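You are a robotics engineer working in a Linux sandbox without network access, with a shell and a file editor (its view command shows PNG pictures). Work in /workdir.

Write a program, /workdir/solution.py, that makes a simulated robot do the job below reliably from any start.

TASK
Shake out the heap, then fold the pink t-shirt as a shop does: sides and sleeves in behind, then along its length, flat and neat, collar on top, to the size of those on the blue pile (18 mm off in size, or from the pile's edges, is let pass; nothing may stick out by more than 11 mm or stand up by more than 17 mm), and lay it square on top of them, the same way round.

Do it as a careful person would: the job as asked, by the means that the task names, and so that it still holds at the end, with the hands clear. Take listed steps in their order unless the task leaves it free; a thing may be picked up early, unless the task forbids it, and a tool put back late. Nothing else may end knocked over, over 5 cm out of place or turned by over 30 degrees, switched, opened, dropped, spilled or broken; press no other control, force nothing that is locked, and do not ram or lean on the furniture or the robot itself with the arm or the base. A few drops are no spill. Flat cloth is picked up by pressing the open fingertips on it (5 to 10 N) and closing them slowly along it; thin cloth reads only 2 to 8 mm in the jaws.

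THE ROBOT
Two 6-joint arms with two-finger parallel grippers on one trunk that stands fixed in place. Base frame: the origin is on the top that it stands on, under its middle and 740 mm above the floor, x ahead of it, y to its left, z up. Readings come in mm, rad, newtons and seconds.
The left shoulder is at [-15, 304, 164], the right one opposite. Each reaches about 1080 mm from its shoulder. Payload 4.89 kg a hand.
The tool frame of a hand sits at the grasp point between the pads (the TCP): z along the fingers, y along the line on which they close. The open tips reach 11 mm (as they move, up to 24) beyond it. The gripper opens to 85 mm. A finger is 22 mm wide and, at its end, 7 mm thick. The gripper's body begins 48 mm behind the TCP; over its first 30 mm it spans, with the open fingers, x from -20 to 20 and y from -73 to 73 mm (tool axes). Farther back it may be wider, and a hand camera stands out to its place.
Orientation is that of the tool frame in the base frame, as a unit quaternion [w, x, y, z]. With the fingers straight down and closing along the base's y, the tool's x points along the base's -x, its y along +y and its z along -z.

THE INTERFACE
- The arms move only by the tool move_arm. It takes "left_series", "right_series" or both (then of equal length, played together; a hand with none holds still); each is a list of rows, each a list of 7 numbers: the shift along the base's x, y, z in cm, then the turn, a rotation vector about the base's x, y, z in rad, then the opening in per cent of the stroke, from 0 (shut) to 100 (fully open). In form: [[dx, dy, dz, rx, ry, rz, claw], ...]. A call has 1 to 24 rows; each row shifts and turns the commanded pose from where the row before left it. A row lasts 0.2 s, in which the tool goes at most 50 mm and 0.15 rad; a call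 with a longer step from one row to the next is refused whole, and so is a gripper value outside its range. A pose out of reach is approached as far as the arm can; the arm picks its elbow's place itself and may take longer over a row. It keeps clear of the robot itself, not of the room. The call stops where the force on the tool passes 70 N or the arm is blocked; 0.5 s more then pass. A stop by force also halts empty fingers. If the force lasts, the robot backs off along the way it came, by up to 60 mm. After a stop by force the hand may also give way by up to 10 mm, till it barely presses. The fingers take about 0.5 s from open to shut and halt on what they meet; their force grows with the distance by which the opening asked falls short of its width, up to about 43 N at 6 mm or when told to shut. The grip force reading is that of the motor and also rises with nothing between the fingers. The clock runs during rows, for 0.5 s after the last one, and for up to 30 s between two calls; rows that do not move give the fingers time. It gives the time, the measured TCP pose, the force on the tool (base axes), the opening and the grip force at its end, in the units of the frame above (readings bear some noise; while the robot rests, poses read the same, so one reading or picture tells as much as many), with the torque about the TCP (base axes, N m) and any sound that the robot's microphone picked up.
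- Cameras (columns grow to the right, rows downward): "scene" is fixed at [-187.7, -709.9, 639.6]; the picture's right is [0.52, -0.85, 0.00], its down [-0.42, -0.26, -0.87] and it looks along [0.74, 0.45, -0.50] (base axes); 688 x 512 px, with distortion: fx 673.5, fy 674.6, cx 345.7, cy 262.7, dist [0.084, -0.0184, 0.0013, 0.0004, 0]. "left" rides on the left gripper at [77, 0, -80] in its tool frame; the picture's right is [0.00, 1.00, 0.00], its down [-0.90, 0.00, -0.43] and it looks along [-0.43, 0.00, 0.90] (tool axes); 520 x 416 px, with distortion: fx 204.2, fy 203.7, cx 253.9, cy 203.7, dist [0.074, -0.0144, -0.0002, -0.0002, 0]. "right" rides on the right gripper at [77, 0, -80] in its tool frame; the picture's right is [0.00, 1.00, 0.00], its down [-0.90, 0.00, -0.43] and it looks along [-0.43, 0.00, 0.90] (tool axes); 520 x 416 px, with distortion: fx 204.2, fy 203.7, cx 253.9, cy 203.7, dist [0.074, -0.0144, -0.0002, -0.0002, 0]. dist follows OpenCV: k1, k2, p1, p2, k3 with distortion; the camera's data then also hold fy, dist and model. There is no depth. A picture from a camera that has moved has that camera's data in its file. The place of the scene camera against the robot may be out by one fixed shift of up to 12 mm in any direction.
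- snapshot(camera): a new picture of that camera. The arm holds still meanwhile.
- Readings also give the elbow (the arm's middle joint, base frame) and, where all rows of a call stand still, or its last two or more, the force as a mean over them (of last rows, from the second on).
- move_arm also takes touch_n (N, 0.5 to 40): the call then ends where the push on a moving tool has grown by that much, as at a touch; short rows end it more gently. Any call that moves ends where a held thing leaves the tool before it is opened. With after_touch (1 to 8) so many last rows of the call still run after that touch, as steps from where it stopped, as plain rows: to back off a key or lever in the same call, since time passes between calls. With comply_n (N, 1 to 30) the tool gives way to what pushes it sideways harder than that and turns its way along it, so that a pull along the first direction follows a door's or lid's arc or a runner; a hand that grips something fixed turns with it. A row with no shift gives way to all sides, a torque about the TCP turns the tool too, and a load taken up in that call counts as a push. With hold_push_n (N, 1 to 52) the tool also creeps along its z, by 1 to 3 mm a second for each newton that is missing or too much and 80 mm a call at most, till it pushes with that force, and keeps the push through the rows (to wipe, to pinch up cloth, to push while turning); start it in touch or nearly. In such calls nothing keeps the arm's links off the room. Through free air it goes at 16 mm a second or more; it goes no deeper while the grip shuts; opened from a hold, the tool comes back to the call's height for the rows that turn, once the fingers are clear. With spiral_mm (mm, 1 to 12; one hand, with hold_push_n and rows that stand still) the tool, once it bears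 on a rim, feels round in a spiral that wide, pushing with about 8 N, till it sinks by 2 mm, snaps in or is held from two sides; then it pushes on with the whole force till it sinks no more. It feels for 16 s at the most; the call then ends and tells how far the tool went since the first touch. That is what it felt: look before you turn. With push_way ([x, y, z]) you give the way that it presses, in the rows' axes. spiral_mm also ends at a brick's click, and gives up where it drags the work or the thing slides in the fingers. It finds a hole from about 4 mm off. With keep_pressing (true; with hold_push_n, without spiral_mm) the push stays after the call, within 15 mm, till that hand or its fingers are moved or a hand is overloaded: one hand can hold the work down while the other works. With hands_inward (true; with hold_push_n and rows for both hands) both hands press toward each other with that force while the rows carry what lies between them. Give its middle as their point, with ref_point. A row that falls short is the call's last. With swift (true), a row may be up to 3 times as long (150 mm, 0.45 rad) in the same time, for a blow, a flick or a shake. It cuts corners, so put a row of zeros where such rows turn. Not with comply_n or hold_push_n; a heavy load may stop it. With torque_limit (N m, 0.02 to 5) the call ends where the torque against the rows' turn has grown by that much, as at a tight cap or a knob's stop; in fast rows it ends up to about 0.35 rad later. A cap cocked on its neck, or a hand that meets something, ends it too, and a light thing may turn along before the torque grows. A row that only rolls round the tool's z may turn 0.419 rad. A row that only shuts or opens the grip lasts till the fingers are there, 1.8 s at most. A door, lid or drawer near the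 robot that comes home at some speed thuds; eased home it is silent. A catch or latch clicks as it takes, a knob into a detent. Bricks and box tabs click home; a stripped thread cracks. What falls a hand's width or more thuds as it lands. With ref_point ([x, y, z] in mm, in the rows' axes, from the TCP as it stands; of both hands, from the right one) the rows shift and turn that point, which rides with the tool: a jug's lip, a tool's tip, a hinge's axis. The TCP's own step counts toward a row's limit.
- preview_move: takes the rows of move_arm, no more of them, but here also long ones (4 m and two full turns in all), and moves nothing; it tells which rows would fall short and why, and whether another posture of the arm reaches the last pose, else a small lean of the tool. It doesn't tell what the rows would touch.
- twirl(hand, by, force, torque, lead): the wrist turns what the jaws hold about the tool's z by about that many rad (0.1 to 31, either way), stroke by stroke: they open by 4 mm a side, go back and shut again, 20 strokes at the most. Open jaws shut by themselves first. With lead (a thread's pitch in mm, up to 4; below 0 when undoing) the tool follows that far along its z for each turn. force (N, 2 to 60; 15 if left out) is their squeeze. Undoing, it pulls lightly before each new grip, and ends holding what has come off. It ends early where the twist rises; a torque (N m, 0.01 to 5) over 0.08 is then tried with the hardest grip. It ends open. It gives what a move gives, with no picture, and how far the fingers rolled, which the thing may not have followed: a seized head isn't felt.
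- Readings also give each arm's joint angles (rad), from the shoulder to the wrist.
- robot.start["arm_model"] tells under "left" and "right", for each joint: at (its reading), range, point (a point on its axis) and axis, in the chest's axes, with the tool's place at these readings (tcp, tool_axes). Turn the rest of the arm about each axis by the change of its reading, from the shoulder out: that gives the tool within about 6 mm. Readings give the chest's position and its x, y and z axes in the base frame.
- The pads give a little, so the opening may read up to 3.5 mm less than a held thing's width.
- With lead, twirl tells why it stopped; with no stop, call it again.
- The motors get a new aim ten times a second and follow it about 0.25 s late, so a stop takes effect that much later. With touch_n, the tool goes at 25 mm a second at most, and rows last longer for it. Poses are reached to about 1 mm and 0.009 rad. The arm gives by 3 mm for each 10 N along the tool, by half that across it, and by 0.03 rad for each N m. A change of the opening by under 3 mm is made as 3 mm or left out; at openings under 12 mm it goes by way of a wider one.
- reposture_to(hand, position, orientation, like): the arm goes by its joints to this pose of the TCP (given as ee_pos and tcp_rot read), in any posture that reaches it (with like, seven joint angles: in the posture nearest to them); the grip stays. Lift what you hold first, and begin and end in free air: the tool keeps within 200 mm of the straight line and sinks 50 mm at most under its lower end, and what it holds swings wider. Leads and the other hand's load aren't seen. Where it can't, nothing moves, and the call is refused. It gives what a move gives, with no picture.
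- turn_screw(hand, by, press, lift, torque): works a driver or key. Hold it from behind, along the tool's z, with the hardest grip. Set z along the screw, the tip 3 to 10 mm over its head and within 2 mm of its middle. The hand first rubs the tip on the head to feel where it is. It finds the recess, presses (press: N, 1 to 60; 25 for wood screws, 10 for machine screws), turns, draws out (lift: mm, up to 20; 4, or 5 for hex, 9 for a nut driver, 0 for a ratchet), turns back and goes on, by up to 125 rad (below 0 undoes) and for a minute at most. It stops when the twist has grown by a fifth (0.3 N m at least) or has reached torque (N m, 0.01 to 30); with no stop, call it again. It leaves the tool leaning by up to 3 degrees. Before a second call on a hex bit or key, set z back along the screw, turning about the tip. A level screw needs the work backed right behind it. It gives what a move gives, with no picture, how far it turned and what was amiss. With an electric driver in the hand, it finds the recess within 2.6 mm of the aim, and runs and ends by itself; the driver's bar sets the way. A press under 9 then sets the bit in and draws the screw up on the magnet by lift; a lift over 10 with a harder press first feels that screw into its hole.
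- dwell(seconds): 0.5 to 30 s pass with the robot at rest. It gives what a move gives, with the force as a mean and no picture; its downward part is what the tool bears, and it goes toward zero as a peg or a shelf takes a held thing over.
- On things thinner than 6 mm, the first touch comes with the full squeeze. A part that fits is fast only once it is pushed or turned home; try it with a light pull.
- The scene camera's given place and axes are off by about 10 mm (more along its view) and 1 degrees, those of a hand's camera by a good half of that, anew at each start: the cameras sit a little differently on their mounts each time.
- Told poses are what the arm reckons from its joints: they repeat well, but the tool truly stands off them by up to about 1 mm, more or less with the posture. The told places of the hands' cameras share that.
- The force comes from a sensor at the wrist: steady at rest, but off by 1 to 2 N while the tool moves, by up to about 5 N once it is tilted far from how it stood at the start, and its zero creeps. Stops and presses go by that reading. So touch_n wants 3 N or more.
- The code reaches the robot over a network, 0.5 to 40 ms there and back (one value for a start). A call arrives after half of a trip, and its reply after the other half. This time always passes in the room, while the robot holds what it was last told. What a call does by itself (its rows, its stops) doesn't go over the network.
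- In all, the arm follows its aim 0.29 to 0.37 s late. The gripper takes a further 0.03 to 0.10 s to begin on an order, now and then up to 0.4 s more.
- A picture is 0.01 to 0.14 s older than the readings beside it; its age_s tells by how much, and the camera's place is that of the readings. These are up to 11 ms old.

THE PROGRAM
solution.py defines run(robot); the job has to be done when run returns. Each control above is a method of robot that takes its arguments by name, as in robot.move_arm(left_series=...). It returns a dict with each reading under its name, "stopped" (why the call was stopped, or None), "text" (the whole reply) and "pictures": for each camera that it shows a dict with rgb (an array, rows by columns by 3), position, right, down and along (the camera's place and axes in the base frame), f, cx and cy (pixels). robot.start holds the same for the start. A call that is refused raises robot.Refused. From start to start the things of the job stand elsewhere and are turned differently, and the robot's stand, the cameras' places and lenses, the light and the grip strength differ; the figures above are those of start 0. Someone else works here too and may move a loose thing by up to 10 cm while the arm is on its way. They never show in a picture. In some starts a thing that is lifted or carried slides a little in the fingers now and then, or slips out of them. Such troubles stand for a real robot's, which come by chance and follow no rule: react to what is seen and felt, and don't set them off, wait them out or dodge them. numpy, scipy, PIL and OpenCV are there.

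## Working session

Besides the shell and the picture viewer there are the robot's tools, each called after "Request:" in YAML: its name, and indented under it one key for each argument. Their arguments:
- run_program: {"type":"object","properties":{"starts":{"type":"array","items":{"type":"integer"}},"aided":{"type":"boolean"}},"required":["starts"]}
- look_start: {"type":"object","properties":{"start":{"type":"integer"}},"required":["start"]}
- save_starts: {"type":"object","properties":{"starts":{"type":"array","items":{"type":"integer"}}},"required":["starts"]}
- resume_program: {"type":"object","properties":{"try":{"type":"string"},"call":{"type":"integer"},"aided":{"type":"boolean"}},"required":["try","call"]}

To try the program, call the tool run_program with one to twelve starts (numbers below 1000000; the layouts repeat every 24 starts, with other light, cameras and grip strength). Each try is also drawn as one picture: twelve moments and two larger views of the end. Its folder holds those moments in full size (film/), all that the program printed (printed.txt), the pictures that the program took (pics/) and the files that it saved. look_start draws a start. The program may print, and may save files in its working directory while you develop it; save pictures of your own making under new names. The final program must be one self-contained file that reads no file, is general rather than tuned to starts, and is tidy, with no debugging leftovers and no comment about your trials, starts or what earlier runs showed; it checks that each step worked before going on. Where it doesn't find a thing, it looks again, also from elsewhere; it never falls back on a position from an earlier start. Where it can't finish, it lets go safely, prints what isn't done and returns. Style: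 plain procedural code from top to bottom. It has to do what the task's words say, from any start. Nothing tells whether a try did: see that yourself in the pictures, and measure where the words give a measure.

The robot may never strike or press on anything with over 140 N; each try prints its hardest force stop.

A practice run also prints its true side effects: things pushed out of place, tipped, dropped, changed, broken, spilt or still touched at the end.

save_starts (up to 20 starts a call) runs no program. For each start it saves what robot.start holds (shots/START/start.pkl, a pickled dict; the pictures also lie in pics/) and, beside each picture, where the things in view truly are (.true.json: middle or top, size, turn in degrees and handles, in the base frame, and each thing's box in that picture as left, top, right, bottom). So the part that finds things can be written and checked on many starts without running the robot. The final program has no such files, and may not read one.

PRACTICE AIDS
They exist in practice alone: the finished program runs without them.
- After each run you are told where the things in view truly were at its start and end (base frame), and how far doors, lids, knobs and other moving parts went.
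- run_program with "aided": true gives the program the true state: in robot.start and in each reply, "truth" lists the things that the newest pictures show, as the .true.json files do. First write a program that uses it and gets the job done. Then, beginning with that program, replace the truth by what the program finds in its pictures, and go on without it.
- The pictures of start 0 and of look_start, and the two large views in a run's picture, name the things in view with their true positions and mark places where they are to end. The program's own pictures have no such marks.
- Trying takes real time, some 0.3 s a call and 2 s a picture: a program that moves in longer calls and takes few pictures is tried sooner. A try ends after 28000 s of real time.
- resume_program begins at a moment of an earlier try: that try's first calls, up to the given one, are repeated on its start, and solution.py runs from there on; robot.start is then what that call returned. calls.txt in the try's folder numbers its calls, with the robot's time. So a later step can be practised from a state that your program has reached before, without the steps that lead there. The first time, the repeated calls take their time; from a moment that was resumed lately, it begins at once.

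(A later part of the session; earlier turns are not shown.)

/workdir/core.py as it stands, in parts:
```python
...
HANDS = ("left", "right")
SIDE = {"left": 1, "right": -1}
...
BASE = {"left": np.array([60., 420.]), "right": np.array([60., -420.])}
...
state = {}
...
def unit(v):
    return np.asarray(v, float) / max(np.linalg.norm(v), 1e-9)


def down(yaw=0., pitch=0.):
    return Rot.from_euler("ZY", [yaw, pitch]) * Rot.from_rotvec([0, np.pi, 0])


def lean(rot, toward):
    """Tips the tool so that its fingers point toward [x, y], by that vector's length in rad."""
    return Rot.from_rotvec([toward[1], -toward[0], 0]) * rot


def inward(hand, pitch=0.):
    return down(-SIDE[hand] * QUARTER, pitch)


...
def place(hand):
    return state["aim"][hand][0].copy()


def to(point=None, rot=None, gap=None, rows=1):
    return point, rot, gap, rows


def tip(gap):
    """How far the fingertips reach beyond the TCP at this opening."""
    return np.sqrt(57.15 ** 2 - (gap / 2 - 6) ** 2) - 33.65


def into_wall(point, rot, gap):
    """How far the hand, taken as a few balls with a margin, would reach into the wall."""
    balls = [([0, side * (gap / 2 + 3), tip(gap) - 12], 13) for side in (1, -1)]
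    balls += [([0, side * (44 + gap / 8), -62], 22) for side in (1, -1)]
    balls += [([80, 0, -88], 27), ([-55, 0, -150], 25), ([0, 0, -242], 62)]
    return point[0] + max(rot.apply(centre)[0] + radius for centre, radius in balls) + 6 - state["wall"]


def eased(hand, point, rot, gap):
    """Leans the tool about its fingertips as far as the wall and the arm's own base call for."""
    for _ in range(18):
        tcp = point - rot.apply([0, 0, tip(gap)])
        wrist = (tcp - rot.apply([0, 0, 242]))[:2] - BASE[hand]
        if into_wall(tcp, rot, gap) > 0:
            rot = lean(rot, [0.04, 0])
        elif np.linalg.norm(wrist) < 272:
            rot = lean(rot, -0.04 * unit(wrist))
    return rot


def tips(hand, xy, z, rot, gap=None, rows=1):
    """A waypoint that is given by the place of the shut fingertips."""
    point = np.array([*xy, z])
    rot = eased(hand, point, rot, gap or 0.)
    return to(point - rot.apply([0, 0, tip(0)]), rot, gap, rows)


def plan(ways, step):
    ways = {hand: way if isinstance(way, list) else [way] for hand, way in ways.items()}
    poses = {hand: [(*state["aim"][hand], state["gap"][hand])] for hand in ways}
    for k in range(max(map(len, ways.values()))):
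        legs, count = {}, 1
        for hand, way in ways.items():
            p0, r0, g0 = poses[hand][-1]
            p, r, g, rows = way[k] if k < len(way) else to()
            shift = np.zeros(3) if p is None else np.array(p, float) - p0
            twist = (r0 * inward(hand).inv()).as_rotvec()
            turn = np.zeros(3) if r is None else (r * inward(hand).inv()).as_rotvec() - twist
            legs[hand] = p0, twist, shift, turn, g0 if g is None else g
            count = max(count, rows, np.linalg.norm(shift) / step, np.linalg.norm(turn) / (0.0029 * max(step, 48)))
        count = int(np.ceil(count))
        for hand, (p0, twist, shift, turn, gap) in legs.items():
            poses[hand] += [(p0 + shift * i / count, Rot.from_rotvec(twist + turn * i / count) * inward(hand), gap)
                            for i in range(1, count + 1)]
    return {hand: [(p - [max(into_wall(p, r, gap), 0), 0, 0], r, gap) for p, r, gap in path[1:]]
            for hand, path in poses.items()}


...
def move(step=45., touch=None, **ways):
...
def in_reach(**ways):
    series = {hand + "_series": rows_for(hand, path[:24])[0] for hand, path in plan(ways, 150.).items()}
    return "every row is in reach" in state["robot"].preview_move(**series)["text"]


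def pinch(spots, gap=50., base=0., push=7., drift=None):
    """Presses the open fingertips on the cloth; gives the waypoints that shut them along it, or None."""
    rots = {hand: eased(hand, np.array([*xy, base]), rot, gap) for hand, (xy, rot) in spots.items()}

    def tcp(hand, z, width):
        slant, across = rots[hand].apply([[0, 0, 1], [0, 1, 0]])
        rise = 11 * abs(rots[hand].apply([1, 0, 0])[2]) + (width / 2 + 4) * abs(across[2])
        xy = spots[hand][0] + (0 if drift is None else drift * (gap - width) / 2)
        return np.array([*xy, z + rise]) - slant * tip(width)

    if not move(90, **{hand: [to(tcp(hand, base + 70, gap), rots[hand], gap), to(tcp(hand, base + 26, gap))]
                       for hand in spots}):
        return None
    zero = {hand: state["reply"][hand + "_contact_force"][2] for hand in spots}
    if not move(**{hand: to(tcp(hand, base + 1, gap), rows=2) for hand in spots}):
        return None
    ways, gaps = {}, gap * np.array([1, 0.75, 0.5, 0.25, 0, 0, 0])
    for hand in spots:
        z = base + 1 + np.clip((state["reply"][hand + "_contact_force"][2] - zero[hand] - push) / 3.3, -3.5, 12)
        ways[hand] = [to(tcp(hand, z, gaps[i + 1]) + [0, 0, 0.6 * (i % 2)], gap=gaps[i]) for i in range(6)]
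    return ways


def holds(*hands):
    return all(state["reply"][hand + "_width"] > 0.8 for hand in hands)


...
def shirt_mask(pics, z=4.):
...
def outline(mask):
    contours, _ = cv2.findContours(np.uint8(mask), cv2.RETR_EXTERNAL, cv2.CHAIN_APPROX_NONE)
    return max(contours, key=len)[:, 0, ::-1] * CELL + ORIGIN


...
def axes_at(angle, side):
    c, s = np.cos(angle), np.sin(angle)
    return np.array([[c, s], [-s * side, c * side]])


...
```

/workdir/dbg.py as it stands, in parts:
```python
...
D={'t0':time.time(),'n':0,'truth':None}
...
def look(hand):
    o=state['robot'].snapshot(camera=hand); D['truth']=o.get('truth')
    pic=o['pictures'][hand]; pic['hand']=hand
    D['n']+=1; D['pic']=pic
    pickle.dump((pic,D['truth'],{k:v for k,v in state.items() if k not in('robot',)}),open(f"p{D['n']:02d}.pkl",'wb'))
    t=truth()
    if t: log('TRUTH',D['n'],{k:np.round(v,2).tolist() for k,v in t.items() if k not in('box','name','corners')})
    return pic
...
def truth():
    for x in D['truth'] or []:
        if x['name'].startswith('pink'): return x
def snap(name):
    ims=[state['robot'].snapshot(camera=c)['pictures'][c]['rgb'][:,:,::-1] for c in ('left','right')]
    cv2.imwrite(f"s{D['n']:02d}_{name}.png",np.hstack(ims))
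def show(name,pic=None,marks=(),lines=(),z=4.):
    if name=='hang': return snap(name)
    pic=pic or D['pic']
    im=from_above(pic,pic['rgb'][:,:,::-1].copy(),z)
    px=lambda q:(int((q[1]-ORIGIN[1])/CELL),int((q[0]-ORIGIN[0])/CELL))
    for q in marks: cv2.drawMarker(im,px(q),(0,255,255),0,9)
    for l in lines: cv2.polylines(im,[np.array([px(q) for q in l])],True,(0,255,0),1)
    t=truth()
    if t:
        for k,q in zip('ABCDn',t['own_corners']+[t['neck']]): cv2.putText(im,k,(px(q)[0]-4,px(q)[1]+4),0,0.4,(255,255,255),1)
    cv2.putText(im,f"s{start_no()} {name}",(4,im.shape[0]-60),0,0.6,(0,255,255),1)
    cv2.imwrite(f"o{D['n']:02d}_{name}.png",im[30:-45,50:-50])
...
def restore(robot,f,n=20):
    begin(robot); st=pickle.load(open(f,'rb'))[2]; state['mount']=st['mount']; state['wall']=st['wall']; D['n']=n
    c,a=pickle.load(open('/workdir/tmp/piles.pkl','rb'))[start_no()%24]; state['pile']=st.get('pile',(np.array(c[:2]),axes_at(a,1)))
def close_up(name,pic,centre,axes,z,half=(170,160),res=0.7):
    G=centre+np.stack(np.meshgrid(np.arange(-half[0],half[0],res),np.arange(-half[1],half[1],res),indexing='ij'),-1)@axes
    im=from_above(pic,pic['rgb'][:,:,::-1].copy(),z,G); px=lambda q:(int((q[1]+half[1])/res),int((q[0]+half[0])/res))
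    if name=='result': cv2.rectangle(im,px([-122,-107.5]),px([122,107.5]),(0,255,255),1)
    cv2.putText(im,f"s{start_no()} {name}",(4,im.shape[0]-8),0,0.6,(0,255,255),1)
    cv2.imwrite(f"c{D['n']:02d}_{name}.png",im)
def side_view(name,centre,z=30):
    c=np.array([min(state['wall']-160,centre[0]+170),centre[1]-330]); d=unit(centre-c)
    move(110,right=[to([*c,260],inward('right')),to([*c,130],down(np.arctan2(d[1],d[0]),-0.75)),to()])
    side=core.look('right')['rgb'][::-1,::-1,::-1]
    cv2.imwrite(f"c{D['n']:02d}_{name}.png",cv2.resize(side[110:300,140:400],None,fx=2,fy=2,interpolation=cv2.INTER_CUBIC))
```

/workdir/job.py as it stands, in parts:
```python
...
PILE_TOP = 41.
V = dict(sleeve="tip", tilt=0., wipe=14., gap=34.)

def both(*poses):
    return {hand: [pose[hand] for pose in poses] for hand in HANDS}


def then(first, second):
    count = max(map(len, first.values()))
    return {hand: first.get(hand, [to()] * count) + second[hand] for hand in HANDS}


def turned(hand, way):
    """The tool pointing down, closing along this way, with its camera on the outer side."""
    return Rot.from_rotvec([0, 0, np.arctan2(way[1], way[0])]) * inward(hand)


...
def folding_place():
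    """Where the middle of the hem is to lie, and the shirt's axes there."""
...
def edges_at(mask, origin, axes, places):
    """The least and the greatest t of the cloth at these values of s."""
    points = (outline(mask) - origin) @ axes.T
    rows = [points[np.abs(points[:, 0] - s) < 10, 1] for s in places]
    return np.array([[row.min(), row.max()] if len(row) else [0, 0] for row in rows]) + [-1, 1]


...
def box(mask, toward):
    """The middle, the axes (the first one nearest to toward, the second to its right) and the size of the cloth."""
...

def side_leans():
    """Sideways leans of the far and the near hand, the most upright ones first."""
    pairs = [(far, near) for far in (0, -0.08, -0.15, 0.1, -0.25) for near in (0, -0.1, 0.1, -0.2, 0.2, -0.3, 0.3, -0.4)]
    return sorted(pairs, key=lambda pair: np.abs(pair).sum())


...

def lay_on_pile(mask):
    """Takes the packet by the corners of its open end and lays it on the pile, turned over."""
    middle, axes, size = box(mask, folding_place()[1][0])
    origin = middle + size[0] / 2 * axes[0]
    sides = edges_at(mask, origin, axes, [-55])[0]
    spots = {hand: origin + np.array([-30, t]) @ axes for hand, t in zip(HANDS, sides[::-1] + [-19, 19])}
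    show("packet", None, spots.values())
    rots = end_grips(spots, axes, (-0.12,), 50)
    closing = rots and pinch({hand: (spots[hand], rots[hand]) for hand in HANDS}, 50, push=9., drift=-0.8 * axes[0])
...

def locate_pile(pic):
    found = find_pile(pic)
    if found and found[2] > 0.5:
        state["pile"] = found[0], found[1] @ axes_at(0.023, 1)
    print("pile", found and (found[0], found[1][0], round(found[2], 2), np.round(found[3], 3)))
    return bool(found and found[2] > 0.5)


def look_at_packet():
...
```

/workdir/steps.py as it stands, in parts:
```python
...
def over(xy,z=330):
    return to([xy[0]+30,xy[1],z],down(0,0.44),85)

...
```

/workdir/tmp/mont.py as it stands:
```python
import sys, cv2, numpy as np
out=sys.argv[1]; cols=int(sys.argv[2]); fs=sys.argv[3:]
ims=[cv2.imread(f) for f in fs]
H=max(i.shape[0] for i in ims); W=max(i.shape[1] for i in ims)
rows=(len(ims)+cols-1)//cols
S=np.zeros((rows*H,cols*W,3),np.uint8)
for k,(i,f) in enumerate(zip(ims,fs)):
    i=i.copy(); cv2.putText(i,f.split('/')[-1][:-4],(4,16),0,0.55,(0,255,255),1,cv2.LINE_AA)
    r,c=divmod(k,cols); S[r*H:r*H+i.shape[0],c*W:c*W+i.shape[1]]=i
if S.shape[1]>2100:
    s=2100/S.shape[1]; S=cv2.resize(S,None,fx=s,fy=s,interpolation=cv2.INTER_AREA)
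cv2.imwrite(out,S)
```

```bash
cd /workdir; cp job.py tmp/job_v2.py; cp core.py tmp/core_v2.py; python3 - <<'E'
import re
s=open('core.py').read()
s=s.replace('''def into_wall(point, rot, gap):
    """How far the hand, taken as a few balls with a margin, would reach into the wall."""
    balls = [([0, side * (gap / 2 + 3), tip(gap) - 12], 13) for side in (1, -1)]
    balls += [([0, side * (44 + gap / 8), -62], 22) for side in (1, -1)]
    balls += [([80, 0, -88], 27), ([-55, 0, -150], 25), ([0, 0, -242], 62)]
    return point[0] + max(rot.apply(centre)[0] + radius for centre, radius in balls) + 6 - state["wall"]
''','''def into_wall(hand, point, rot, gap):
    """How far the hand and the forearm's end, taken as a few balls with a margin, would reach into the wall."""
    balls = [([0, side * (gap / 2 + 3), tip(gap) - 12], 13) for side in (1, -1)]
    balls += [([0, side * (44 + gap / 8), -62], 22) for side in (1, -1)]
    balls += [([80, 0, -88], 27), ([-55, 0, -150], 25), ([0, 0, -242], 62)]
    wrist = point - rot.apply([0, 0, 242])
    dx, dy = wrist[:2] - BASE[hand]
    swing = np.arctan2(SIDE[hand] * dy, dx) + np.arcsin(134 / max(np.hypot(dx, dy), 134))
    forearm = wrist[0] - 127 * np.sin(swing) - 100 * np.cos(swing) + 70
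    return max(forearm, *(point[0] + rot.apply(centre)[0] + radius for centre, radius in balls)) + 6 - state["wall"]
''')
s=s.replace("if into_wall(tcp, rot, gap) > 0","if into_wall(hand, tcp, rot, gap) > 0").replace("max(into_wall(p, r, gap), 0)","max(into_wall(hand, p, r, gap), 0)")
s=s.replace('''        z = base + 1 + np.clip((state["reply"][hand + "_contact_force"][2] - zero[hand] - push) / 3.3, -3.5, 12)
''','''        felt = state["reply"][hand + "_contact_force"][2] - zero[hand]
        z = base + 1 + (np.clip((felt - push) / 3.3, -3.5, 12) if felt > 1.2 or base else 0)
''')
open('core.py','w').write(s)
s=open('job.py').read()
a=s.index('def side_leans'); b=s.index('def lay_on_pile')
s=s[:a]+'''def tilted(hand, axes, tilt):
    """The tool closing along the strip, with its fingers pointing this far toward the collar."""
    return lean(turned(hand, -axes[0]), tilt * axes[0])


def fold_in_half(mask):
    """Carries the hem over onto the shoulders. The far hand grips first and leans aside to make room for the near one."""
    middle, axes, size = box(mask, folding_place()[1][0])
    origin = middle - size[0] / 2 * axes[0]
    points = (outline(mask) - origin) @ axes.T
    hem, top = edges_at(mask, origin, axes, [30, 410])
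    across = dict(zip(HANDS, hem[::-1] + [-19, 19]))
    grips = {hand: np.array([points[np.abs(points[:, 1] - t) < 10, 0].min() + 10, t]) for hand, t in across.items()}
    far, near = (origin + grips[hand] @ axes for hand in HANDS)
    show("hem", None, [far, near])
    aside = tips("right", [350, near[1] - 170], 170, tilted("right", axes, 0), 44)
    move(110, right=aside, left=tips("left", far + [-30, 330], 200, tilted("left", axes, 0), 44))
    tilt = next((a for a in (0, -0.08, -0.16) if in_reach(left=tips("left", far - [0, 12], -15, tilted("left", axes, a)))), -0.24)
    print("hem tilt", tilt)
    ways = pinch({"left": (far, tilted("left", axes, tilt))}, 44, drift=0.7 * axes[0])
    if not ways:
        return False
    ways["left"].append(tips("left", far + 20 * axes[0], 14, tilted("left", axes, -0.6)))
    move(45, **ways)
    ways = holds("left") and pinch({"right": (near, tilted("right", axes, 0))}, 44, drift=0.7 * axes[0])
    if not ways:
        return False
    arcs = {hand: [] for hand in HANDS}
    for hand, (s, t) in grips.items():
        start, end = np.array([s + 20, t]), np.array([size[0] - V["hem"], t + top.mean() - hem.mean()])
        for a in np.linspace(0, np.pi, 10)[1:]:
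            share = (1 - np.cos(a)) / 2
            rot = tilted(hand, axes, -0.15 * share - 0.6 * (1 - share) * (hand == "left"))
            arcs[hand].append(tips(hand, origin + (start + (end - start) * share) @ axes, 165 * np.sin(a) + 4 + 20 * share, rot))
        arcs[hand].append(to())
    done = move(45, **then(ways, arcs)) and holds(*HANDS)
    move(45, **{hand: [to(gap=20, rows=3), to(place(hand) + [*(38 * axes[0]), -3], rows=3), to(place(hand) + [*(42 * axes[0]), 70])]
                for hand in HANDS})
    move(70, left=to(place("left") + [60, 120, 80]), right=to(place("right") + [20, -80, 80]))
    return done


'''+s[b:]
s=s.replace('V = dict(sleeve="tip", tilt=0., wipe=14., gap=34.)','V = dict(sleeve="tip", tilt=0.35, wipe=11., gap=30., hem=55.)')
open('job.py','w').write(s)
E
cat >> dbg.py <<'E'
def low_view(name,centre,frm,hand='right',zc=75):
    d=unit(centre-frm); rot=down(np.arctan2(d[1],d[0]),-1.1)
    move(110,**{hand:[to([*place(hand)[:2],max(200,place(hand)[2])]),to([*frm,220],rot,85),to([*frm,zc]),to()]})
    side=core.look(hand)['rgb'][:,:,::-1]
    cv2.imwrite(f"c{D['n']:02d}_{name}.png",side)
E
cat > solution.py <<'E'
import sys
sys.path.insert(0,'/workdir')
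from dbg import *
from job import *
import job
def run(robot):
    restore(robot,'/workdir/runs/027_start14/p16.pkl',30)
    pic=look('right'); mask=shirt_mask([pic],8.)
    print(fold_in_half(mask))
    pic=look_at_packet(); mask=shirt_mask([pic],14.); m,ax,size=box(mask,folding_place()[1][0]); print('packet',size,'top',truth()['top_z']); close_up('packet',pic,m,ax,14)
    def side(name):
        c=m+260*ax[1]-60*ax[0]; c=np.array([m[0]+60,m[1]-330]); d=unit(m-c)
        move(110,right=[to([*c,260],inward('right'),85),to([*c,110],down(np.arctan2(d[1],d[0]),-0.75)),to()])
        s=look('right')['rgb'][::-1,::-1,::-1]; cv2.imwrite(f"c{D['n']:02d}_{name}.png",cv2.resize(s[110:300,140:400],None,fx=2,fy=2,interpolation=cv2.INTER_CUBIC)); print(name,truth()['top_z'])
    side('side0')
    rot=turned('right',-ax[0])
    move(110,right=tips('right',m,150,rot,0))
    for s in (-size[0]/2+14,-size[0]/2+45,20):
        way=[]
        for t in (-80,-40,0,40,80):
            p=m+np.array([s,t])@ax
            way+=[tips('right',p,50,rot),tips('right',p,2,rot,rows=2),to(),tips('right',p,50,rot)]
        move(60,right=way[:3]); print('force',state['reply']['right_contact_force']); move(60,right=way[3:])
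        look('right'); print('row',s,truth()['top_z'])
    move(110,right=tips('right',m,150,rot))
    side('side1')
    pic=look_at_packet(); close_up('packet',pic,m,ax,14)
E
```

```text
(no output)
```

Request:
resume_program:
  try: "027_start14"
  call: 61
  aided: true

```text
start 14: the program ran to its end; ended at 207 s after 36 calls; force stops 0; side effects: none; picture: runs/028_start14/film.png
truly, at the start (base frame, mm): pink t-shirt middle [416.0, -316.0, 35.0], its own corners (two of the hem, then the upper outer ends) [[335.0, -315.0, 2.0], [410.0, -294.0, 1.0], [436.0, -414.0, 1.0], [352.0, -246.0, 3.0]], the middle of its top edge [510.0, -365.0, 2.0], 17% lying open; folded blue t-shirt middle [212.0, 79.0, 31.0], turned -80.0 degrees; folded blue t-shirt middle [223.0, 92.0, 10.0], turned -82.0 degrees
truly, at the end (base frame, mm): pink t-shirt middle [288.0, -149.0, 10.0], its own corners (two of the hem, then the upper outer ends) [[324.0, -28.0, 8.0], [219.0, -54.0, 13.0], [340.0, -103.0, 5.0], [249.0, -146.0, 13.0]], the middle of its top edge [259.0, -29.0, 2.0], 28% lying open; folded blue t-shirt middle [205.0, 89.0, 31.0], turned -77.0 degrees; folded blue t-shirt middle [223.0, 93.0, 10.0], turned -82.0 degrees
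hem tilt -0.24
True
pile (array([206.2,  87.5]), array([1. , 0.2]), np.float64(1.0), array([ 0.1,  0. , -0. ,  0. ], dtype=float32))
packet [249.5 216.4] top 38.0
side0 38.0
force [-2.3, -0.8, 19.4]
row -110.74432212811777 37.0
force [-2.2, -2.9, 18.1]
row -79.74432212811777 37.0
force [-1.8, -4.8, 19.4]
row 20 34.0
side1 34.0
pile (array([206.3,  87.7]), array([1. , 0.2]), np.float64(1.0), array([ 0.1,  0. , -0. ,  0. ], dtype=float32))
```

```bash
cd /workdir/runs/028_start14; python3 ../../tmp/mont.py ../../tmp/m.png 4 c*.png; grep -v TRUTH log.txt | head -14 | cut -c1-200; tail -40 calls.txt | tr '\n' ';'
```

```text
[1196s t=144.6] L[ 419 -130  222] F[0.4 0.  0.2] w44.4 g0.1 R[ 350 -671  193] F[ 1.  -0.1 -0.6] w44.0 g0.1 
[1198s t=146.4] L[ 448 -456   52] F[ 0.6 -0.3 -0.1] w44.0 g0.1 R[ 350 -671  193] F[ 0.1  0.2 -1. ] w44.0 g0.0 
[1203s t=147.5] L[ 448 -455   30] F[0.3 0.4 5.2] w44.4 g0.0 R[ 350 -671  193] F[ 0.2  0.1 -0.8] w44.0 g0.1 
[1254s t=155.2] L[ 441 -429   33] F[ 1.1  0.4 -0.5] w2.4 g9.9 R[ 350 -670  193] F[ 0.1  0.2 -0.7] w44.0 g0.0 
[1266s t=156.8] L[ 441 -428   33] F[ 1.5  0.5 -0.2] w2.4 g9.2 R[ 293 -501   50] F[ 0.5 -1.   0. ] w44.0 g0.0 
[1274s t=157.9] L[ 441 -428   33] F[ 1.1  0.6 -0.3] w2.4 g10.0 R[ 294 -502   26] F[ 0.5 -0.7  1.4] w44.4 g0.7 
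[1353s t=168.2] L[344 -39  47] F[0.7 0.  0.3] w2.4 g9.6 R[186 -78  47] F[ 0.2 -0.1 -1. ] w3.2 g29.0 
[1361s t=169.1] L[344 -39  47] F[0.4 0.1 0.4] w2.4 g9.7 R[186 -78  47] F[ 0.1 -0.2 -1. ] w3.2 g29.0 
[1379s t=171.6] L[334   1 117] F[ 0.4  0.  -0.3] w20.4 g0.0 R[176 -37 117] F[ 0.4 -1.  -1. ] w20.0 g0.0 
[1380s t=172.9] L[394 121 197] F[0.5 0.  0. ] w20.4 g0.1 R[ 196 -117  197] F[ 0.9 -0.2 -1.1] w20.0 g0.1 
[1382s t=175.8] L[301  90 300] F[ 0.8 -0.2  1. ] w85.2 g0.1 R[ 332 -160  330] F[ 0.2 -1.2  0.1] w85.2 g0.1 
[1386s t=178.6] L[301  89 300] F[ 0.9 -0.1  1.1] w85.2 g0.0 R[ 347 -465  110] F[ 0.  -0.8  1.6] w85.2 g0.1 
[1389s t=180.6] L[301  89 300] F[ 0.9 -0.4  1.2] w85.2 g0.1 R[ 286 -135  174] F[-0.2  0.   0.1] w0.0 g21.3 
[1398s t=182.5] L[301  89 300] F[ 0.8 -0.2  1.2] w85.2 g0.1 R[ 237 -259   32] F[-2.3 -0.8 19.4] w0.0 g21.5 
58 135.4 s move_arm;59 138.3 s move_arm;60 140.6 s move_arm;61 140.6 s snapshot;62 141.6 s dwell;63 141.6 s snapshot;64 144.6 s move_arm;65 144.6 s preview_move;66 144.6 s preview_move;67 144.6 s preview_move;68 146.4 s move_arm;69 147.5 s move_arm;70 155.2 s move_arm;71 156.8 s move_arm;72 157.9 s move_arm;73 168.2 s move_arm;74 169.1 s move_arm;75 171.6 s move_arm;76 172.9 s move_arm;77 175.8 s move_arm;78 175.8 s snapshot;79 175.9 s snapshot;80 178.6 s move_arm;81 178.6 s snapshot;82 180.6 s move_arm;83 182.5 s move_arm;84 187.4 s move_arm;85 187.4 s snapshot;86 189.3 s move_arm;87 194.2 s move_arm;88 194.2 s snapshot;89 196.3 s move_arm;90 201.2 s move_arm;91 201.2 s snapshot;92 202.3 s move_arm;93 204.9 s move_arm;94 204.9 s snapshot;95 207.2 s move_arm;96 207.2 s snapshot;97 207.3 s snapshot;
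```

View /workdir/tmp/m.png

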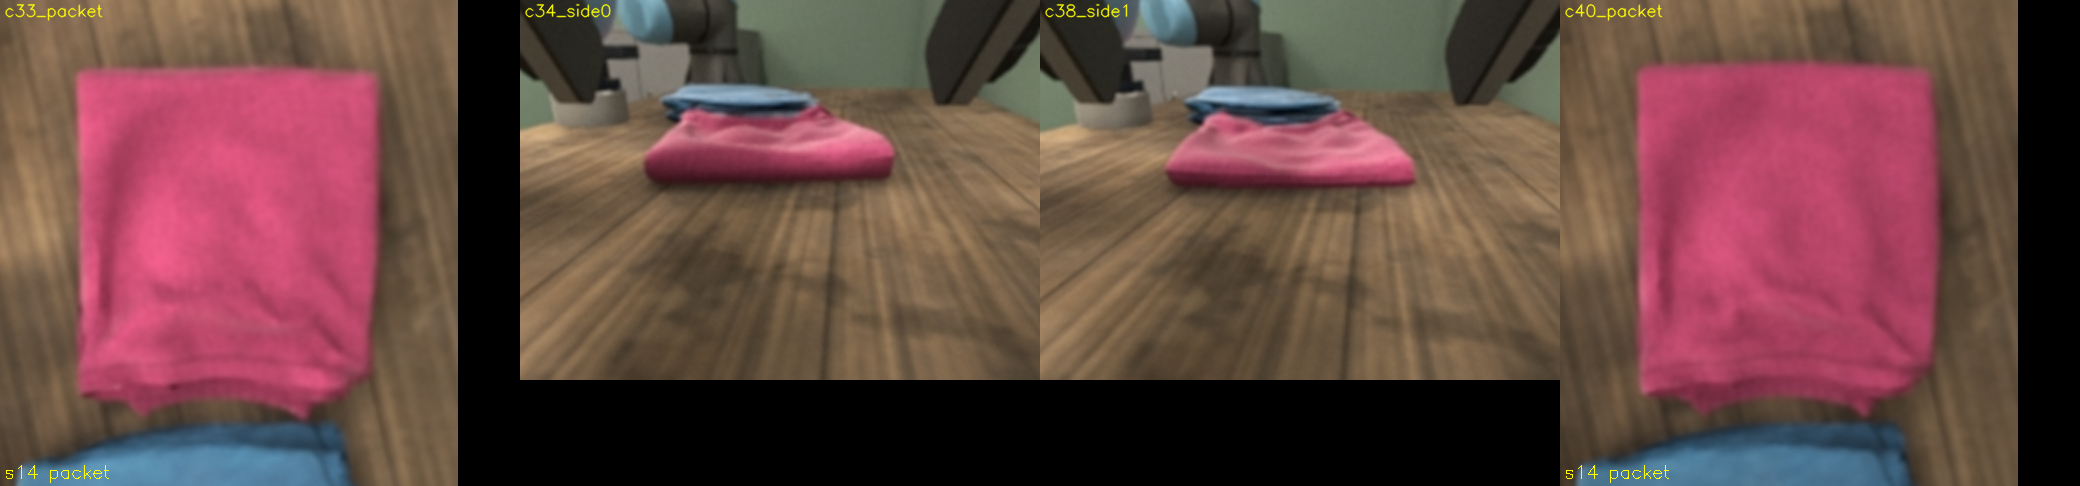

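```bash
cd /workdir; python3 - <<'E'
s=open('job.py').read()
a=s.index('def lay_on_pile'); b=s.index('def locate_pile')
s=s[:a]+'''def pat(spots, way, z):
    """Presses the open fingertips of the right hand on each spot in turn."""
    rot, rows = turned("right", way), []
    for spot in spots:
        rot = eased("right", np.array([*spot, z]), turned("right", way), 36)
        low = np.array([*spot, z + 11 * abs(rot.apply([1, 0, 0])[2])]) - rot.apply([0, 0, tip(36)])
        rows += [to(low + [0, 0, 48], rot, 36), to(low, rows=2), to(), to(low + [0, 0, 48])]
    return move(70, right=[to(rows[0][0] + [0, 0, 60], rows[0][1], 36)] + rows)


def lay_on_pile(mask):
    """Takes the packet by the corners of its open end and lays it on the pile, turned over."""
    middle, axes, size = box(mask, folding_place()[1][0])
    origin = middle - size[0] / 2 * axes[0]
    points = (outline(mask) - origin) @ axes.T
    sides = edges_at(mask, origin, axes, [size[0] - 70])[0]
    across = dict(zip(HANDS, sides[::-1] + [-V["in"], V["in"]]))
    edge = min(points[np.abs(points[:, 1] - t) < 4, 0].max() for t in across.values())
    hang, gap = edge - V["depth"], V["pgap"]
    print("edges", [points[np.abs(points[:, 1] - t) < 4, 0].max() for t in across.values()], "hang", hang)
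    spots = {hand: origin + np.array([hang + gap / 2, t]) @ axes for hand, t in across.items()}
    show("packet", None, spots.values())
    move(110, **{hand: tips(hand, spots[hand] + [0, 40 * SIDE[hand]], 170, tilted(hand, axes, V["ptilt"]), gap) for hand in HANDS})
    closing = pinch({hand: (spots[hand], tilted(hand, axes, V["ptilt"])) for hand in HANDS}, gap, push=8., drift=-0.8 * axes[0])
    if not closing:
        return False
    centre, (along, across) = state["pile"]
    span = np.ptp(sides) - 2 * V["in"] + 2
    first, last = np.arctan2(*-axes[0][::-1]), np.arctan2(*along[::-1])
    grip, out = (spots["left"] + spots["right"]) / 2, centre + 190 * along

    def pose(xy, z, angle=last, leans=np.zeros((2, 2)), rows=1):
        frame = axes_at(angle, 1)
        tilted = {hand: lean(turned(hand, frame[0]), tilt @ frame) for hand, tilt in zip(HANDS, leans)}
        return {hand: to(np.array([*(xy + SIDE[hand] * span / 2 * frame[1]), z]) - tilted[hand].apply([0, 0, tip(0)]), tilted[hand], rows=rows)
                for hand in HANDS}

    high = PILE_TOP + hang + 30
    lifts = [{hand: to(closing[hand][-1][0] + [*(-back * axes[0]), up]) for hand in HANDS} for back, up in ((10, 50), (40, 95), (90, 150), (170, high - 30))]
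    move(45, **then(closing, both(*lifts[:2])))
    show("hang")
    move(45, **both(*lifts[2:]))
    if not holds(*HANDS):
        return False
    start = grip - 170 * axes[0]
    move(45, **both(*[pose(start + (out - start) * share, high, first + (last - first) * min(1.3 * share, 1)) for share in np.linspace(0, 1, 8)[1:]]))
    end, back = hang - 116, -120
    final = np.array([[-0.7, 0], [-0.7, 0]])
    for left, right in ((0, 0), (0.15, 0), (0.3, 0.15), (0.45, 0.3), (0.6, 0.45), (0.75, 0.6)):
        leans = np.array([[-0.6, left], [-0.7, right]])
        ways = both(pose(centre + 40 * along, high, last, leans), pose(centre + back * along, high, last, leans),
                    pose(centre + back * along, high - 36, last, leans, 4),
                    pose(centre + (back + 76) * along, PILE_TOP + hang - 70, last, leans),
                    pose(centre + (end - 40) * along, PILE_TOP + 50, last, (leans + final) / 2),
                    pose(centre + end * along, PILE_TOP + 18, last, final, 3))
        if in_reach(**ways):
            break
    print("lay leans", left, right)
    move(35, **ways)
    done = holds(*HANDS)
    move(45, **{hand: [to(gap=26, rows=3), to(place(hand) + [*(55 * along), 3], rows=4), to(place(hand) + [*(70 * along), 90])]
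                for hand in HANDS})
    return done


'''+s[b:]
s=s.replace('hem=55.)','hem=55., depth=36., pgap=50., ptilt=-0.22)\nV["in"] = 24.')
open('job.py','w').write(s)
s=open('dbg.py').read()
s+='''
def inspect(side=True):
    from job import box
    c,ax=state['pile']
    move(110,left=[to([*place('left')[:2],max(place('left')[2],200)]),to([420,520,330],inward('left'),85)],right=[to([*place('right')[:2],max(place('right')[2],200)]),to([max(c[0]+110,220),c[1]-20,330],down(0,0.44),85),to(),to()])
    pic=core.look('right'); close_up('result',pic,c,ax,58); m,a,size=box(shirt_mask([pic],58.),ax[0]); print('result',(m-c)@ax.T,size,np.degrees(np.arcsin(a[0]@ax[1])).round(1),'top',truth()['top_z'])
    if side: side_view('side',c)
    return pic
'''
s=s.replace("if name=='hang': return snap(name)","if name=='hang': D['n']+=1; return snap(name)")
open('dbg.py','w').write(s)
E
cat > solution.py <<'E'
import sys
sys.path.insert(0,'/workdir')
from dbg import *
from job import *
import job
def run(robot):
    restore(robot,'/workdir/runs/028_start14/p40.pkl',40)
    pic=look('right'); mask=shirt_mask([pic],12.)
    print(lay_on_pile(mask)); inspect()
    c,ax=state['pile']
    rot=turned('right',ax[0])
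    move(110,right=tips('right',c,170,rot,0))
    for t in (-70,70):
        P=lambda s,z,rows=1: tips('right',c+np.array([s,t])@ax,z,rot,rows=rows)
        move(45,right=[P(40,110),P(45,PILE_TOP+22),P(70,PILE_TOP+18),P(130,PILE_TOP+16,4),P(130,110)])
    inspect()
    pat([c+np.array([s,t])@ax for s in (90,30,-30) for t in (-72,0,72)],ax[1],PILE_TOP)
    inspect()
E
```

```text
(no output)
```

Request:
resume_program:
  try: "028_start14"
  call: 97
  aided: true

```text
start 14: the program ran to its end; ended at 269 s after 32 calls; force stops 0; side effects: none; picture: runs/029_start14/film.png
truly, at the start (base frame, mm): pink t-shirt middle [416.0, -316.0, 35.0], its own corners (two of the hem, then the upper outer ends) [[335.0, -315.0, 2.0], [410.0, -294.0, 1.0], [436.0, -414.0, 1.0], [352.0, -246.0, 3.0]], the middle of its top edge [510.0, -365.0, 2.0], 17% lying open; folded blue t-shirt middle [212.0, 79.0, 31.0], turned -80.0 degrees; folded blue t-shirt middle [223.0, 92.0, 10.0], turned -82.0 degrees
truly, at the end (base frame, mm): pink t-shirt middle [196.0, 47.0, 57.0], its own corners (two of the hem, then the upper outer ends) [[301.0, 163.0, 55.0], [315.0, 76.0, 48.0], [193.0, 122.0, 58.0], [159.0, 100.0, 56.0]], the middle of its top edge [296.0, 19.0, 69.0], 28% lying open; folded blue t-shirt middle [212.0, 85.0, 31.0], turned -80.0 degrees; folded blue t-shirt middle [223.0, 94.0, 10.0], turned -82.0 degrees
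edges [np.float64(236.84839704676406), np.float64(239.14632346627351)] hang 200.84839704676406
lay leans 0 0
True
result [-16.1 -15.4] [288.2 217.9] 11.0 top 108.0
result [ -6.9 -18. ] [260.2 222.5] 6.9 top 113.0
266.7 ['right hand out of reach, approached as far as the arm can: row 1 (row 1: the arm would meet the other arm; short by 83.0 mm and 0.0 rad)']
result [-36.2  -6.1] [310.6 185.1] 27.1 top 105.0
```

```bash
cd /workdir/runs/029_start14; python3 ../../tmp/mont.py ../../tmp/m.png 4 c*result.png o*packet.png c*side.png s*hang.png; grep -v TRUTH log.txt | cut -c1-200; tail -40 calls.txt | tr '\n' ';'
```

```text
[680s t=211.1] L[343  21 192] F[0.6 0.  0. ] w50.4 g0.0 R[182 -98 193] F[ 0.9 -0.4  0.4] w50.4 g0.1 
[681s t=212.4] L[343 -20  52] F[0.2 0.1 0.3] w50.4 g0.0 R[182 -58  52] F[ 1.5 -0.9 -0.5] w50.4 g0.0 
[695s t=213.5] L[344 -20  31] F[ 2.9 -1.4  9.6] w51.6 g0.4 R[182 -58  29] F[-1.1 -5.1 13.5] w50.0 g0.0 
[783s t=217.1] L[356 -77 120] F[ 0.5  0.  -0.5] w4.0 g28.6 R[ 196 -116  121] F[ 0.7  0.5 -0.8] w7.2 g12.9 
[838s t=219.0] L[ 386 -204  266] F[ 0.3  0.2 -0.5] w4.0 g28.7 R[ 225 -242  269] F[ 1.   0.2 -1.2] w7.2 g12.7 
[924s t=223.5] L[372 211 294] F[ 0.4 -0.7  0. ] w3.6 g28.7 R[410  47 295] F[ 0.3 -0.9 -0.7] w6.8 g11.8 
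[1002s t=229.0] L[271 189  87] F[ 1.  -0.6  2.5] w3.2 g28.7 R[309  24  88] F[ 0.6 -1.1  1. ] w6.8 g11.5 
[1012s t=229.9] L[284 192  76] F[ 0.5 -0.5  2.7] w3.2 g29.1 R[322  27  78] F[ 0.1 -2.   0.9] w6.8 g12.7 
[1031s t=232.6] L[352 207 166] F[ 1.  -0.1  1.9] w26.4 g0.0 R[390  43 167] F[ 0.7 -1.1 -0.9] w26.0 g0.0 
[1033s t=235.1] L[419 520 329] F[ 0.4 -0.3  0.1] w85.2 g0.0 R[316  67 331] F[ 1.5 -1.1 -0.7] w85.2 g0.1 
[1036s t=237.8] L[419 520 330] F[ 0.2 -0.6  0.1] w85.2 g0.0 R[ 376 -243  131] F[-0.4 -0.7  0.6] w85.2 g0.1 
[1039s t=239.3] L[419 520 330] F[ 0.1 -0.7  0.1] w85.2 g0.1 R[206  86 193] F[ 0.8 -0.4 -0.5] w0.0 g22.6 
[1056s t=242.4] L[419 520 330] F[ 0.3 -0.8  0. ] w85.2 g0.1 R[348  48 134] F[ 0.2 -1.8 -0.9] w0.0 g23.8 
[1069s t=245.7] L[419 520 330] F[ 0.1 -0.5  0.2] w85.2 g0.0 R[317 184 134] F[ 0.   0.  -0.2] w0.0 g23.1 
[1071s t=248.2] L[419 520 330] F[ 0.3 -0.3  0.8] w85.2 g0.0 R[316  67 331] F[ 1.2 -0.9 -1.1] w85.2 g0.0 
[1074s t=250.9] L[419 520 330] F[ 0.2 -0.6  0.5] w85.2 g0.1 R[ 376 -243  131] F[-0.2 -2.2  0.5] w85.2 g0.0 
[1096s t=256.5] L[419 520 330] F[ 0.  -0.8  0.3] w85.2 g0.1 R[278 178  68] F[-0.4 -0.9 10.1] w36.0 g1.0 
[1135s t=262.1] L[419 520 330] F[-0.1 -0.4  0.5] w85.2 g0.0 R[193  10  88] F[ 0.5 -0.3  1.1] w35.6 g0.0 
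[1166s t=265.8] L[419 520 330] F[ 0.1 -0.6  0.3] w85.2 g0.0 R[161 150 112] F[ 0.1  0.1 -0.3] w35.6 g0.0 
[1167s t=266.7] L[419 520 330] F[-0.2 -0.3  0.1] w85.2 g0.0 R[161 150 117] F[ 0.9 -0.2 -0.3] w35.6 g0.0 ['right hand out of reach, approached as far as the arm can: row 1 (row 1: the arm would meet th
[1170s t=269.4] L[419 520 330] F[ 0.  -0.4  0.3] w85.2 g0.0 R[ 376 -242  130] F[ 0.3 -1.3  0.7] w85.2 g0.0 
90 201.2 s move_arm;91 201.2 s snapshot;92 202.3 s move_arm;93 204.9 s move_arm;94 204.9 s snapshot;95 207.2 s move_arm;96 207.2 s snapshot;97 207.3 s snapshot;98 208.3 s dwell;99 208.3 s snapshot;100 211.1 s move_arm;101 212.4 s move_arm;102 213.5 s move_arm;103 217.1 s move_arm;104 217.1 s snapshot;105 217.1 s snapshot;106 219.0 s move_arm;107 223.5 s move_arm;108 223.5 s preview_move;109 229.0 s move_arm;110 229.9 s move_arm;111 232.6 s move_arm;112 235.1 s move_arm;113 235.1 s snapshot;114 237.8 s move_arm;115 237.8 s snapshot;116 239.3 s move_arm;117 242.4 s move_arm;118 245.7 s move_arm;119 248.2 s move_arm;120 248.2 s snapshot;121 250.9 s move_arm;122 250.9 s snapshot;123 256.5 s move_arm;124 262.1 s move_arm;125 265.8 s move_arm;126 266.7 s move_arm;127 266.7 s snapshot;128 269.4 s move_arm;129 269.4 s snapshot;
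```

View /workdir/tmp/m.png

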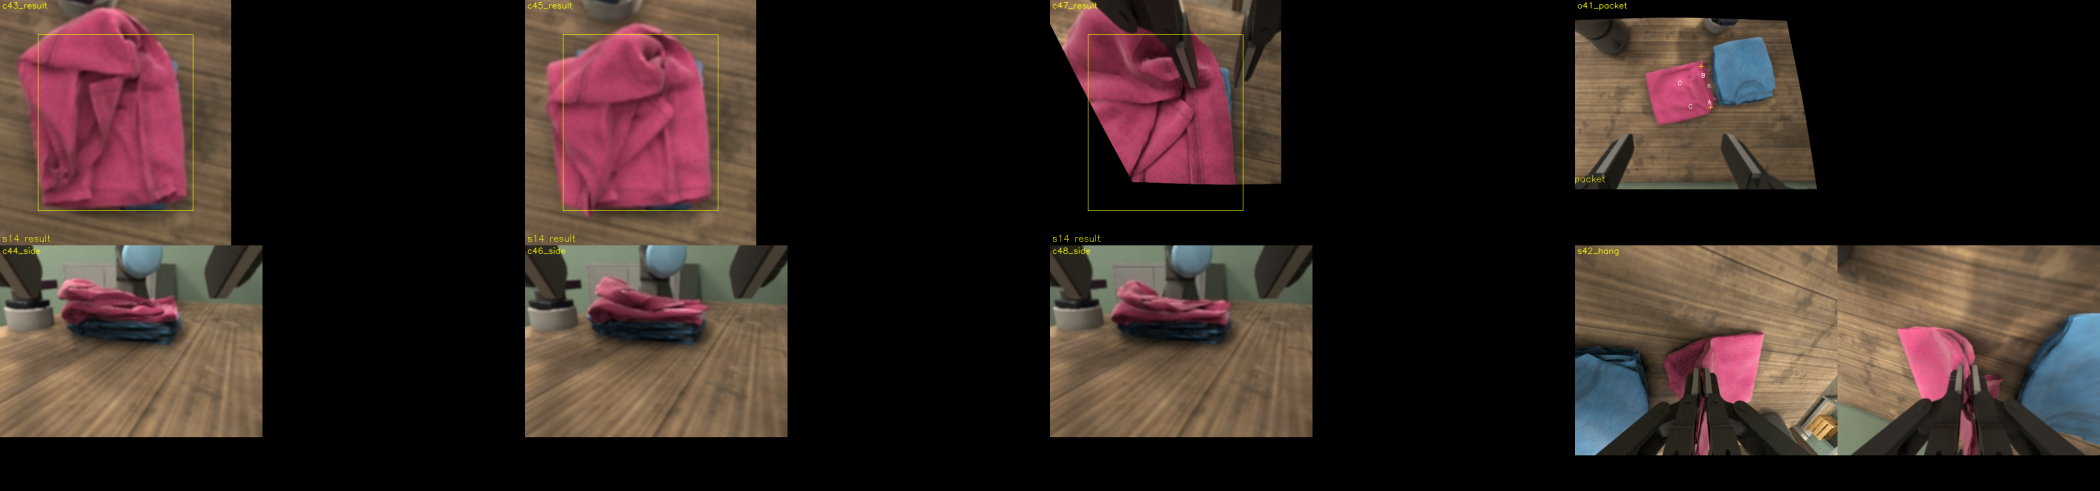

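```bash
cd /workdir; sed -i 's/depth=36., pgap=50., ptilt=-0.22/depth=52., pgap=40., ptilt=-0.08/; s/V\["in"\] = 24./V["in"] = 26./; s/gap, push=8., drift=-0.8 \* axes\[0\])/gap, push=14., drift=-0.5 * axes[0])/' job.py; sed -i 's/, -3.5, 12) if felt/, -4.5, 12) if felt/' core.py
sed -i "s/to(\[420,520,330\],inward('left'),85)\],right=\[to(\[\*place('right')\[:2\],max(place('right')\[2\],200)\]),/to([470,520,330],down(),85),to([330,780,380],down(0.7))],right=[to([*place('right')[:2],max(place('right')[2],200)]),/" dbg.py; grep -n "470,520" dbg.py | cut -c1-80
```

```text
68:    move(110,left=[to([*place('left')[:2],max(place('left')[2],200)]),to([470
```

Request:
resume_program:
  try: "028_start14"
  call: 97
  aided: true

```text
start 14: the program ran to its end; ended at 272 s after 31 calls; force stops 0; side effects: none; picture: runs/030_start14/film.png
truly, at the start (base frame, mm): pink t-shirt middle [416.0, -316.0, 35.0], its own corners (two of the hem, then the upper outer ends) [[335.0, -315.0, 2.0], [410.0, -294.0, 1.0], [436.0, -414.0, 1.0], [352.0, -246.0, 3.0]], the middle of its top edge [510.0, -365.0, 2.0], 17% lying open; folded blue t-shirt middle [212.0, 79.0, 31.0], turned -80.0 degrees; folded blue t-shirt middle [223.0, 92.0, 10.0], turned -82.0 degrees
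truly, at the end (base frame, mm): pink t-shirt middle [269.0, 41.0, 42.0], its own corners (two of the hem, then the upper outer ends) [[314.0, 167.0, 48.0], [365.0, 72.0, 47.0], [346.0, 49.0, 42.0], [290.0, -22.0, 9.0]], the middle of its top edge [306.0, -7.0, 11.0], 27% lying open; folded blue t-shirt middle [205.0, 89.0, 31.0], turned -77.0 degrees; folded blue t-shirt middle [223.0, 93.0, 10.0], turned -82.0 degrees
edges [np.float64(237.2536491423608), np.float64(239.19981310688377)] hang 185.2536491423608
lay leans 0 0
True
result [ 41.4 -38.7] [221.1 285. ] -15.2 top 83.0
result [ 53.3 -42.7] [214.4 292.2] -3.8 top 76.0
result [ 54.2 -42.1] [215.4 292.9] -6.4 top 68.0
```

```bash
cd /workdir/runs/030_start14; python3 ../../tmp/mont.py ../../tmp/m.png 4 c*result.png o*packet.png c*side.png s*hang.png; grep -v TRUTH log.txt | cut -c1-200 | head -10; tail -32 calls.txt | tr '\n' ';'
```

```text
[4s t=211.1] L[347  -3 193] F[0.4 0.1 0.1] w40.4 g0.1 R[ 190 -120  194] F[ 0.9 -0.9  0.7] w40.0 g0.1 
[8s t=212.3] L[347 -43  50] F[0.  0.2 0.2] w40.4 g0.1 R[189 -80  50] F[ 1.  -0.6 -0.4] w40.0 g0.0 
[18s t=213.4] L[347 -43  28] F[-0.7  1.4  9.2] w40.8 g1.5 R[189 -79  29] F[ 0.1 -0.7 10.1] w40.8 g1.9 
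[59s t=216.5] L[359 -92 119] F[-0.1  0.3 -0.5] w6.8 g25.2 R[ 201 -128  120] F[ 0.2 -0.4  0.5] w5.6 g17.4 
[76s t=218.3] L[ 388 -218  250] F[ 0.2 -0.1 -0.2] w6.8 g24.8 R[ 230 -255  251] F[1.1 0.  0.8] w5.6 g17.1 
[118s t=222.8] L[374 209 279] F[-0.1 -0.6 -0.3] w6.0 g23.1 R[410  50 280] F[-0.2 -0.2 -0.3] w4.8 g28.7 
[180s t=228.2] L[270 186  76] F[ 0.6 -0.7  2.7] w5.6 g21.4 R[306  27  78] F[ 0.2 -0.5  1.2] w5.2 g29.0 
[208s t=230.9] L[338 201 167] F[ 0.9 -0.6  1.9] w25.6 g0.0 R[374  42 167] F[ 1.1 -1.2 -0.9] w26.0 g0.1 
[211s t=233.8] L[330 780 380] F[ 0.4  0.1 -0.6] w85.2 g0.1 R[316  69 331] F[-0.1 -1.3  0. ] w85.2 g0.1 
[215s t=236.6] L[330 780 380] F[ 0.7 -0.4  0. ] w85.2 g0.0 R[ 376 -242  131] F[-0.4 -2.3  0.9] w85.2 g0.1 
97 207.3 s snapshot;98 208.3 s dwell;99 208.3 s snapshot;100 211.1 s move_arm;101 212.3 s move_arm;102 213.4 s move_arm;103 216.5 s move_arm;104 216.5 s snapshot;105 216.5 s snapshot;106 218.3 s move_arm;107 222.8 s move_arm;108 222.8 s preview_move;109 228.2 s move_arm;110 230.9 s move_arm;111 233.8 s move_arm;112 233.8 s snapshot;113 236.6 s move_arm;114 236.6 s snapshot;115 238.1 s move_arm;116 241.2 s move_arm;117 244.5 s move_arm;118 247.4 s move_arm;119 247.4 s snapshot;120 250.2 s move_arm;121 250.2 s snapshot;122 255.7 s move_arm;123 261.2 s move_arm;124 264.9 s move_arm;125 268.8 s move_arm;126 268.8 s snapshot;127 271.5 s move_arm;128 271.5 s snapshot;
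```

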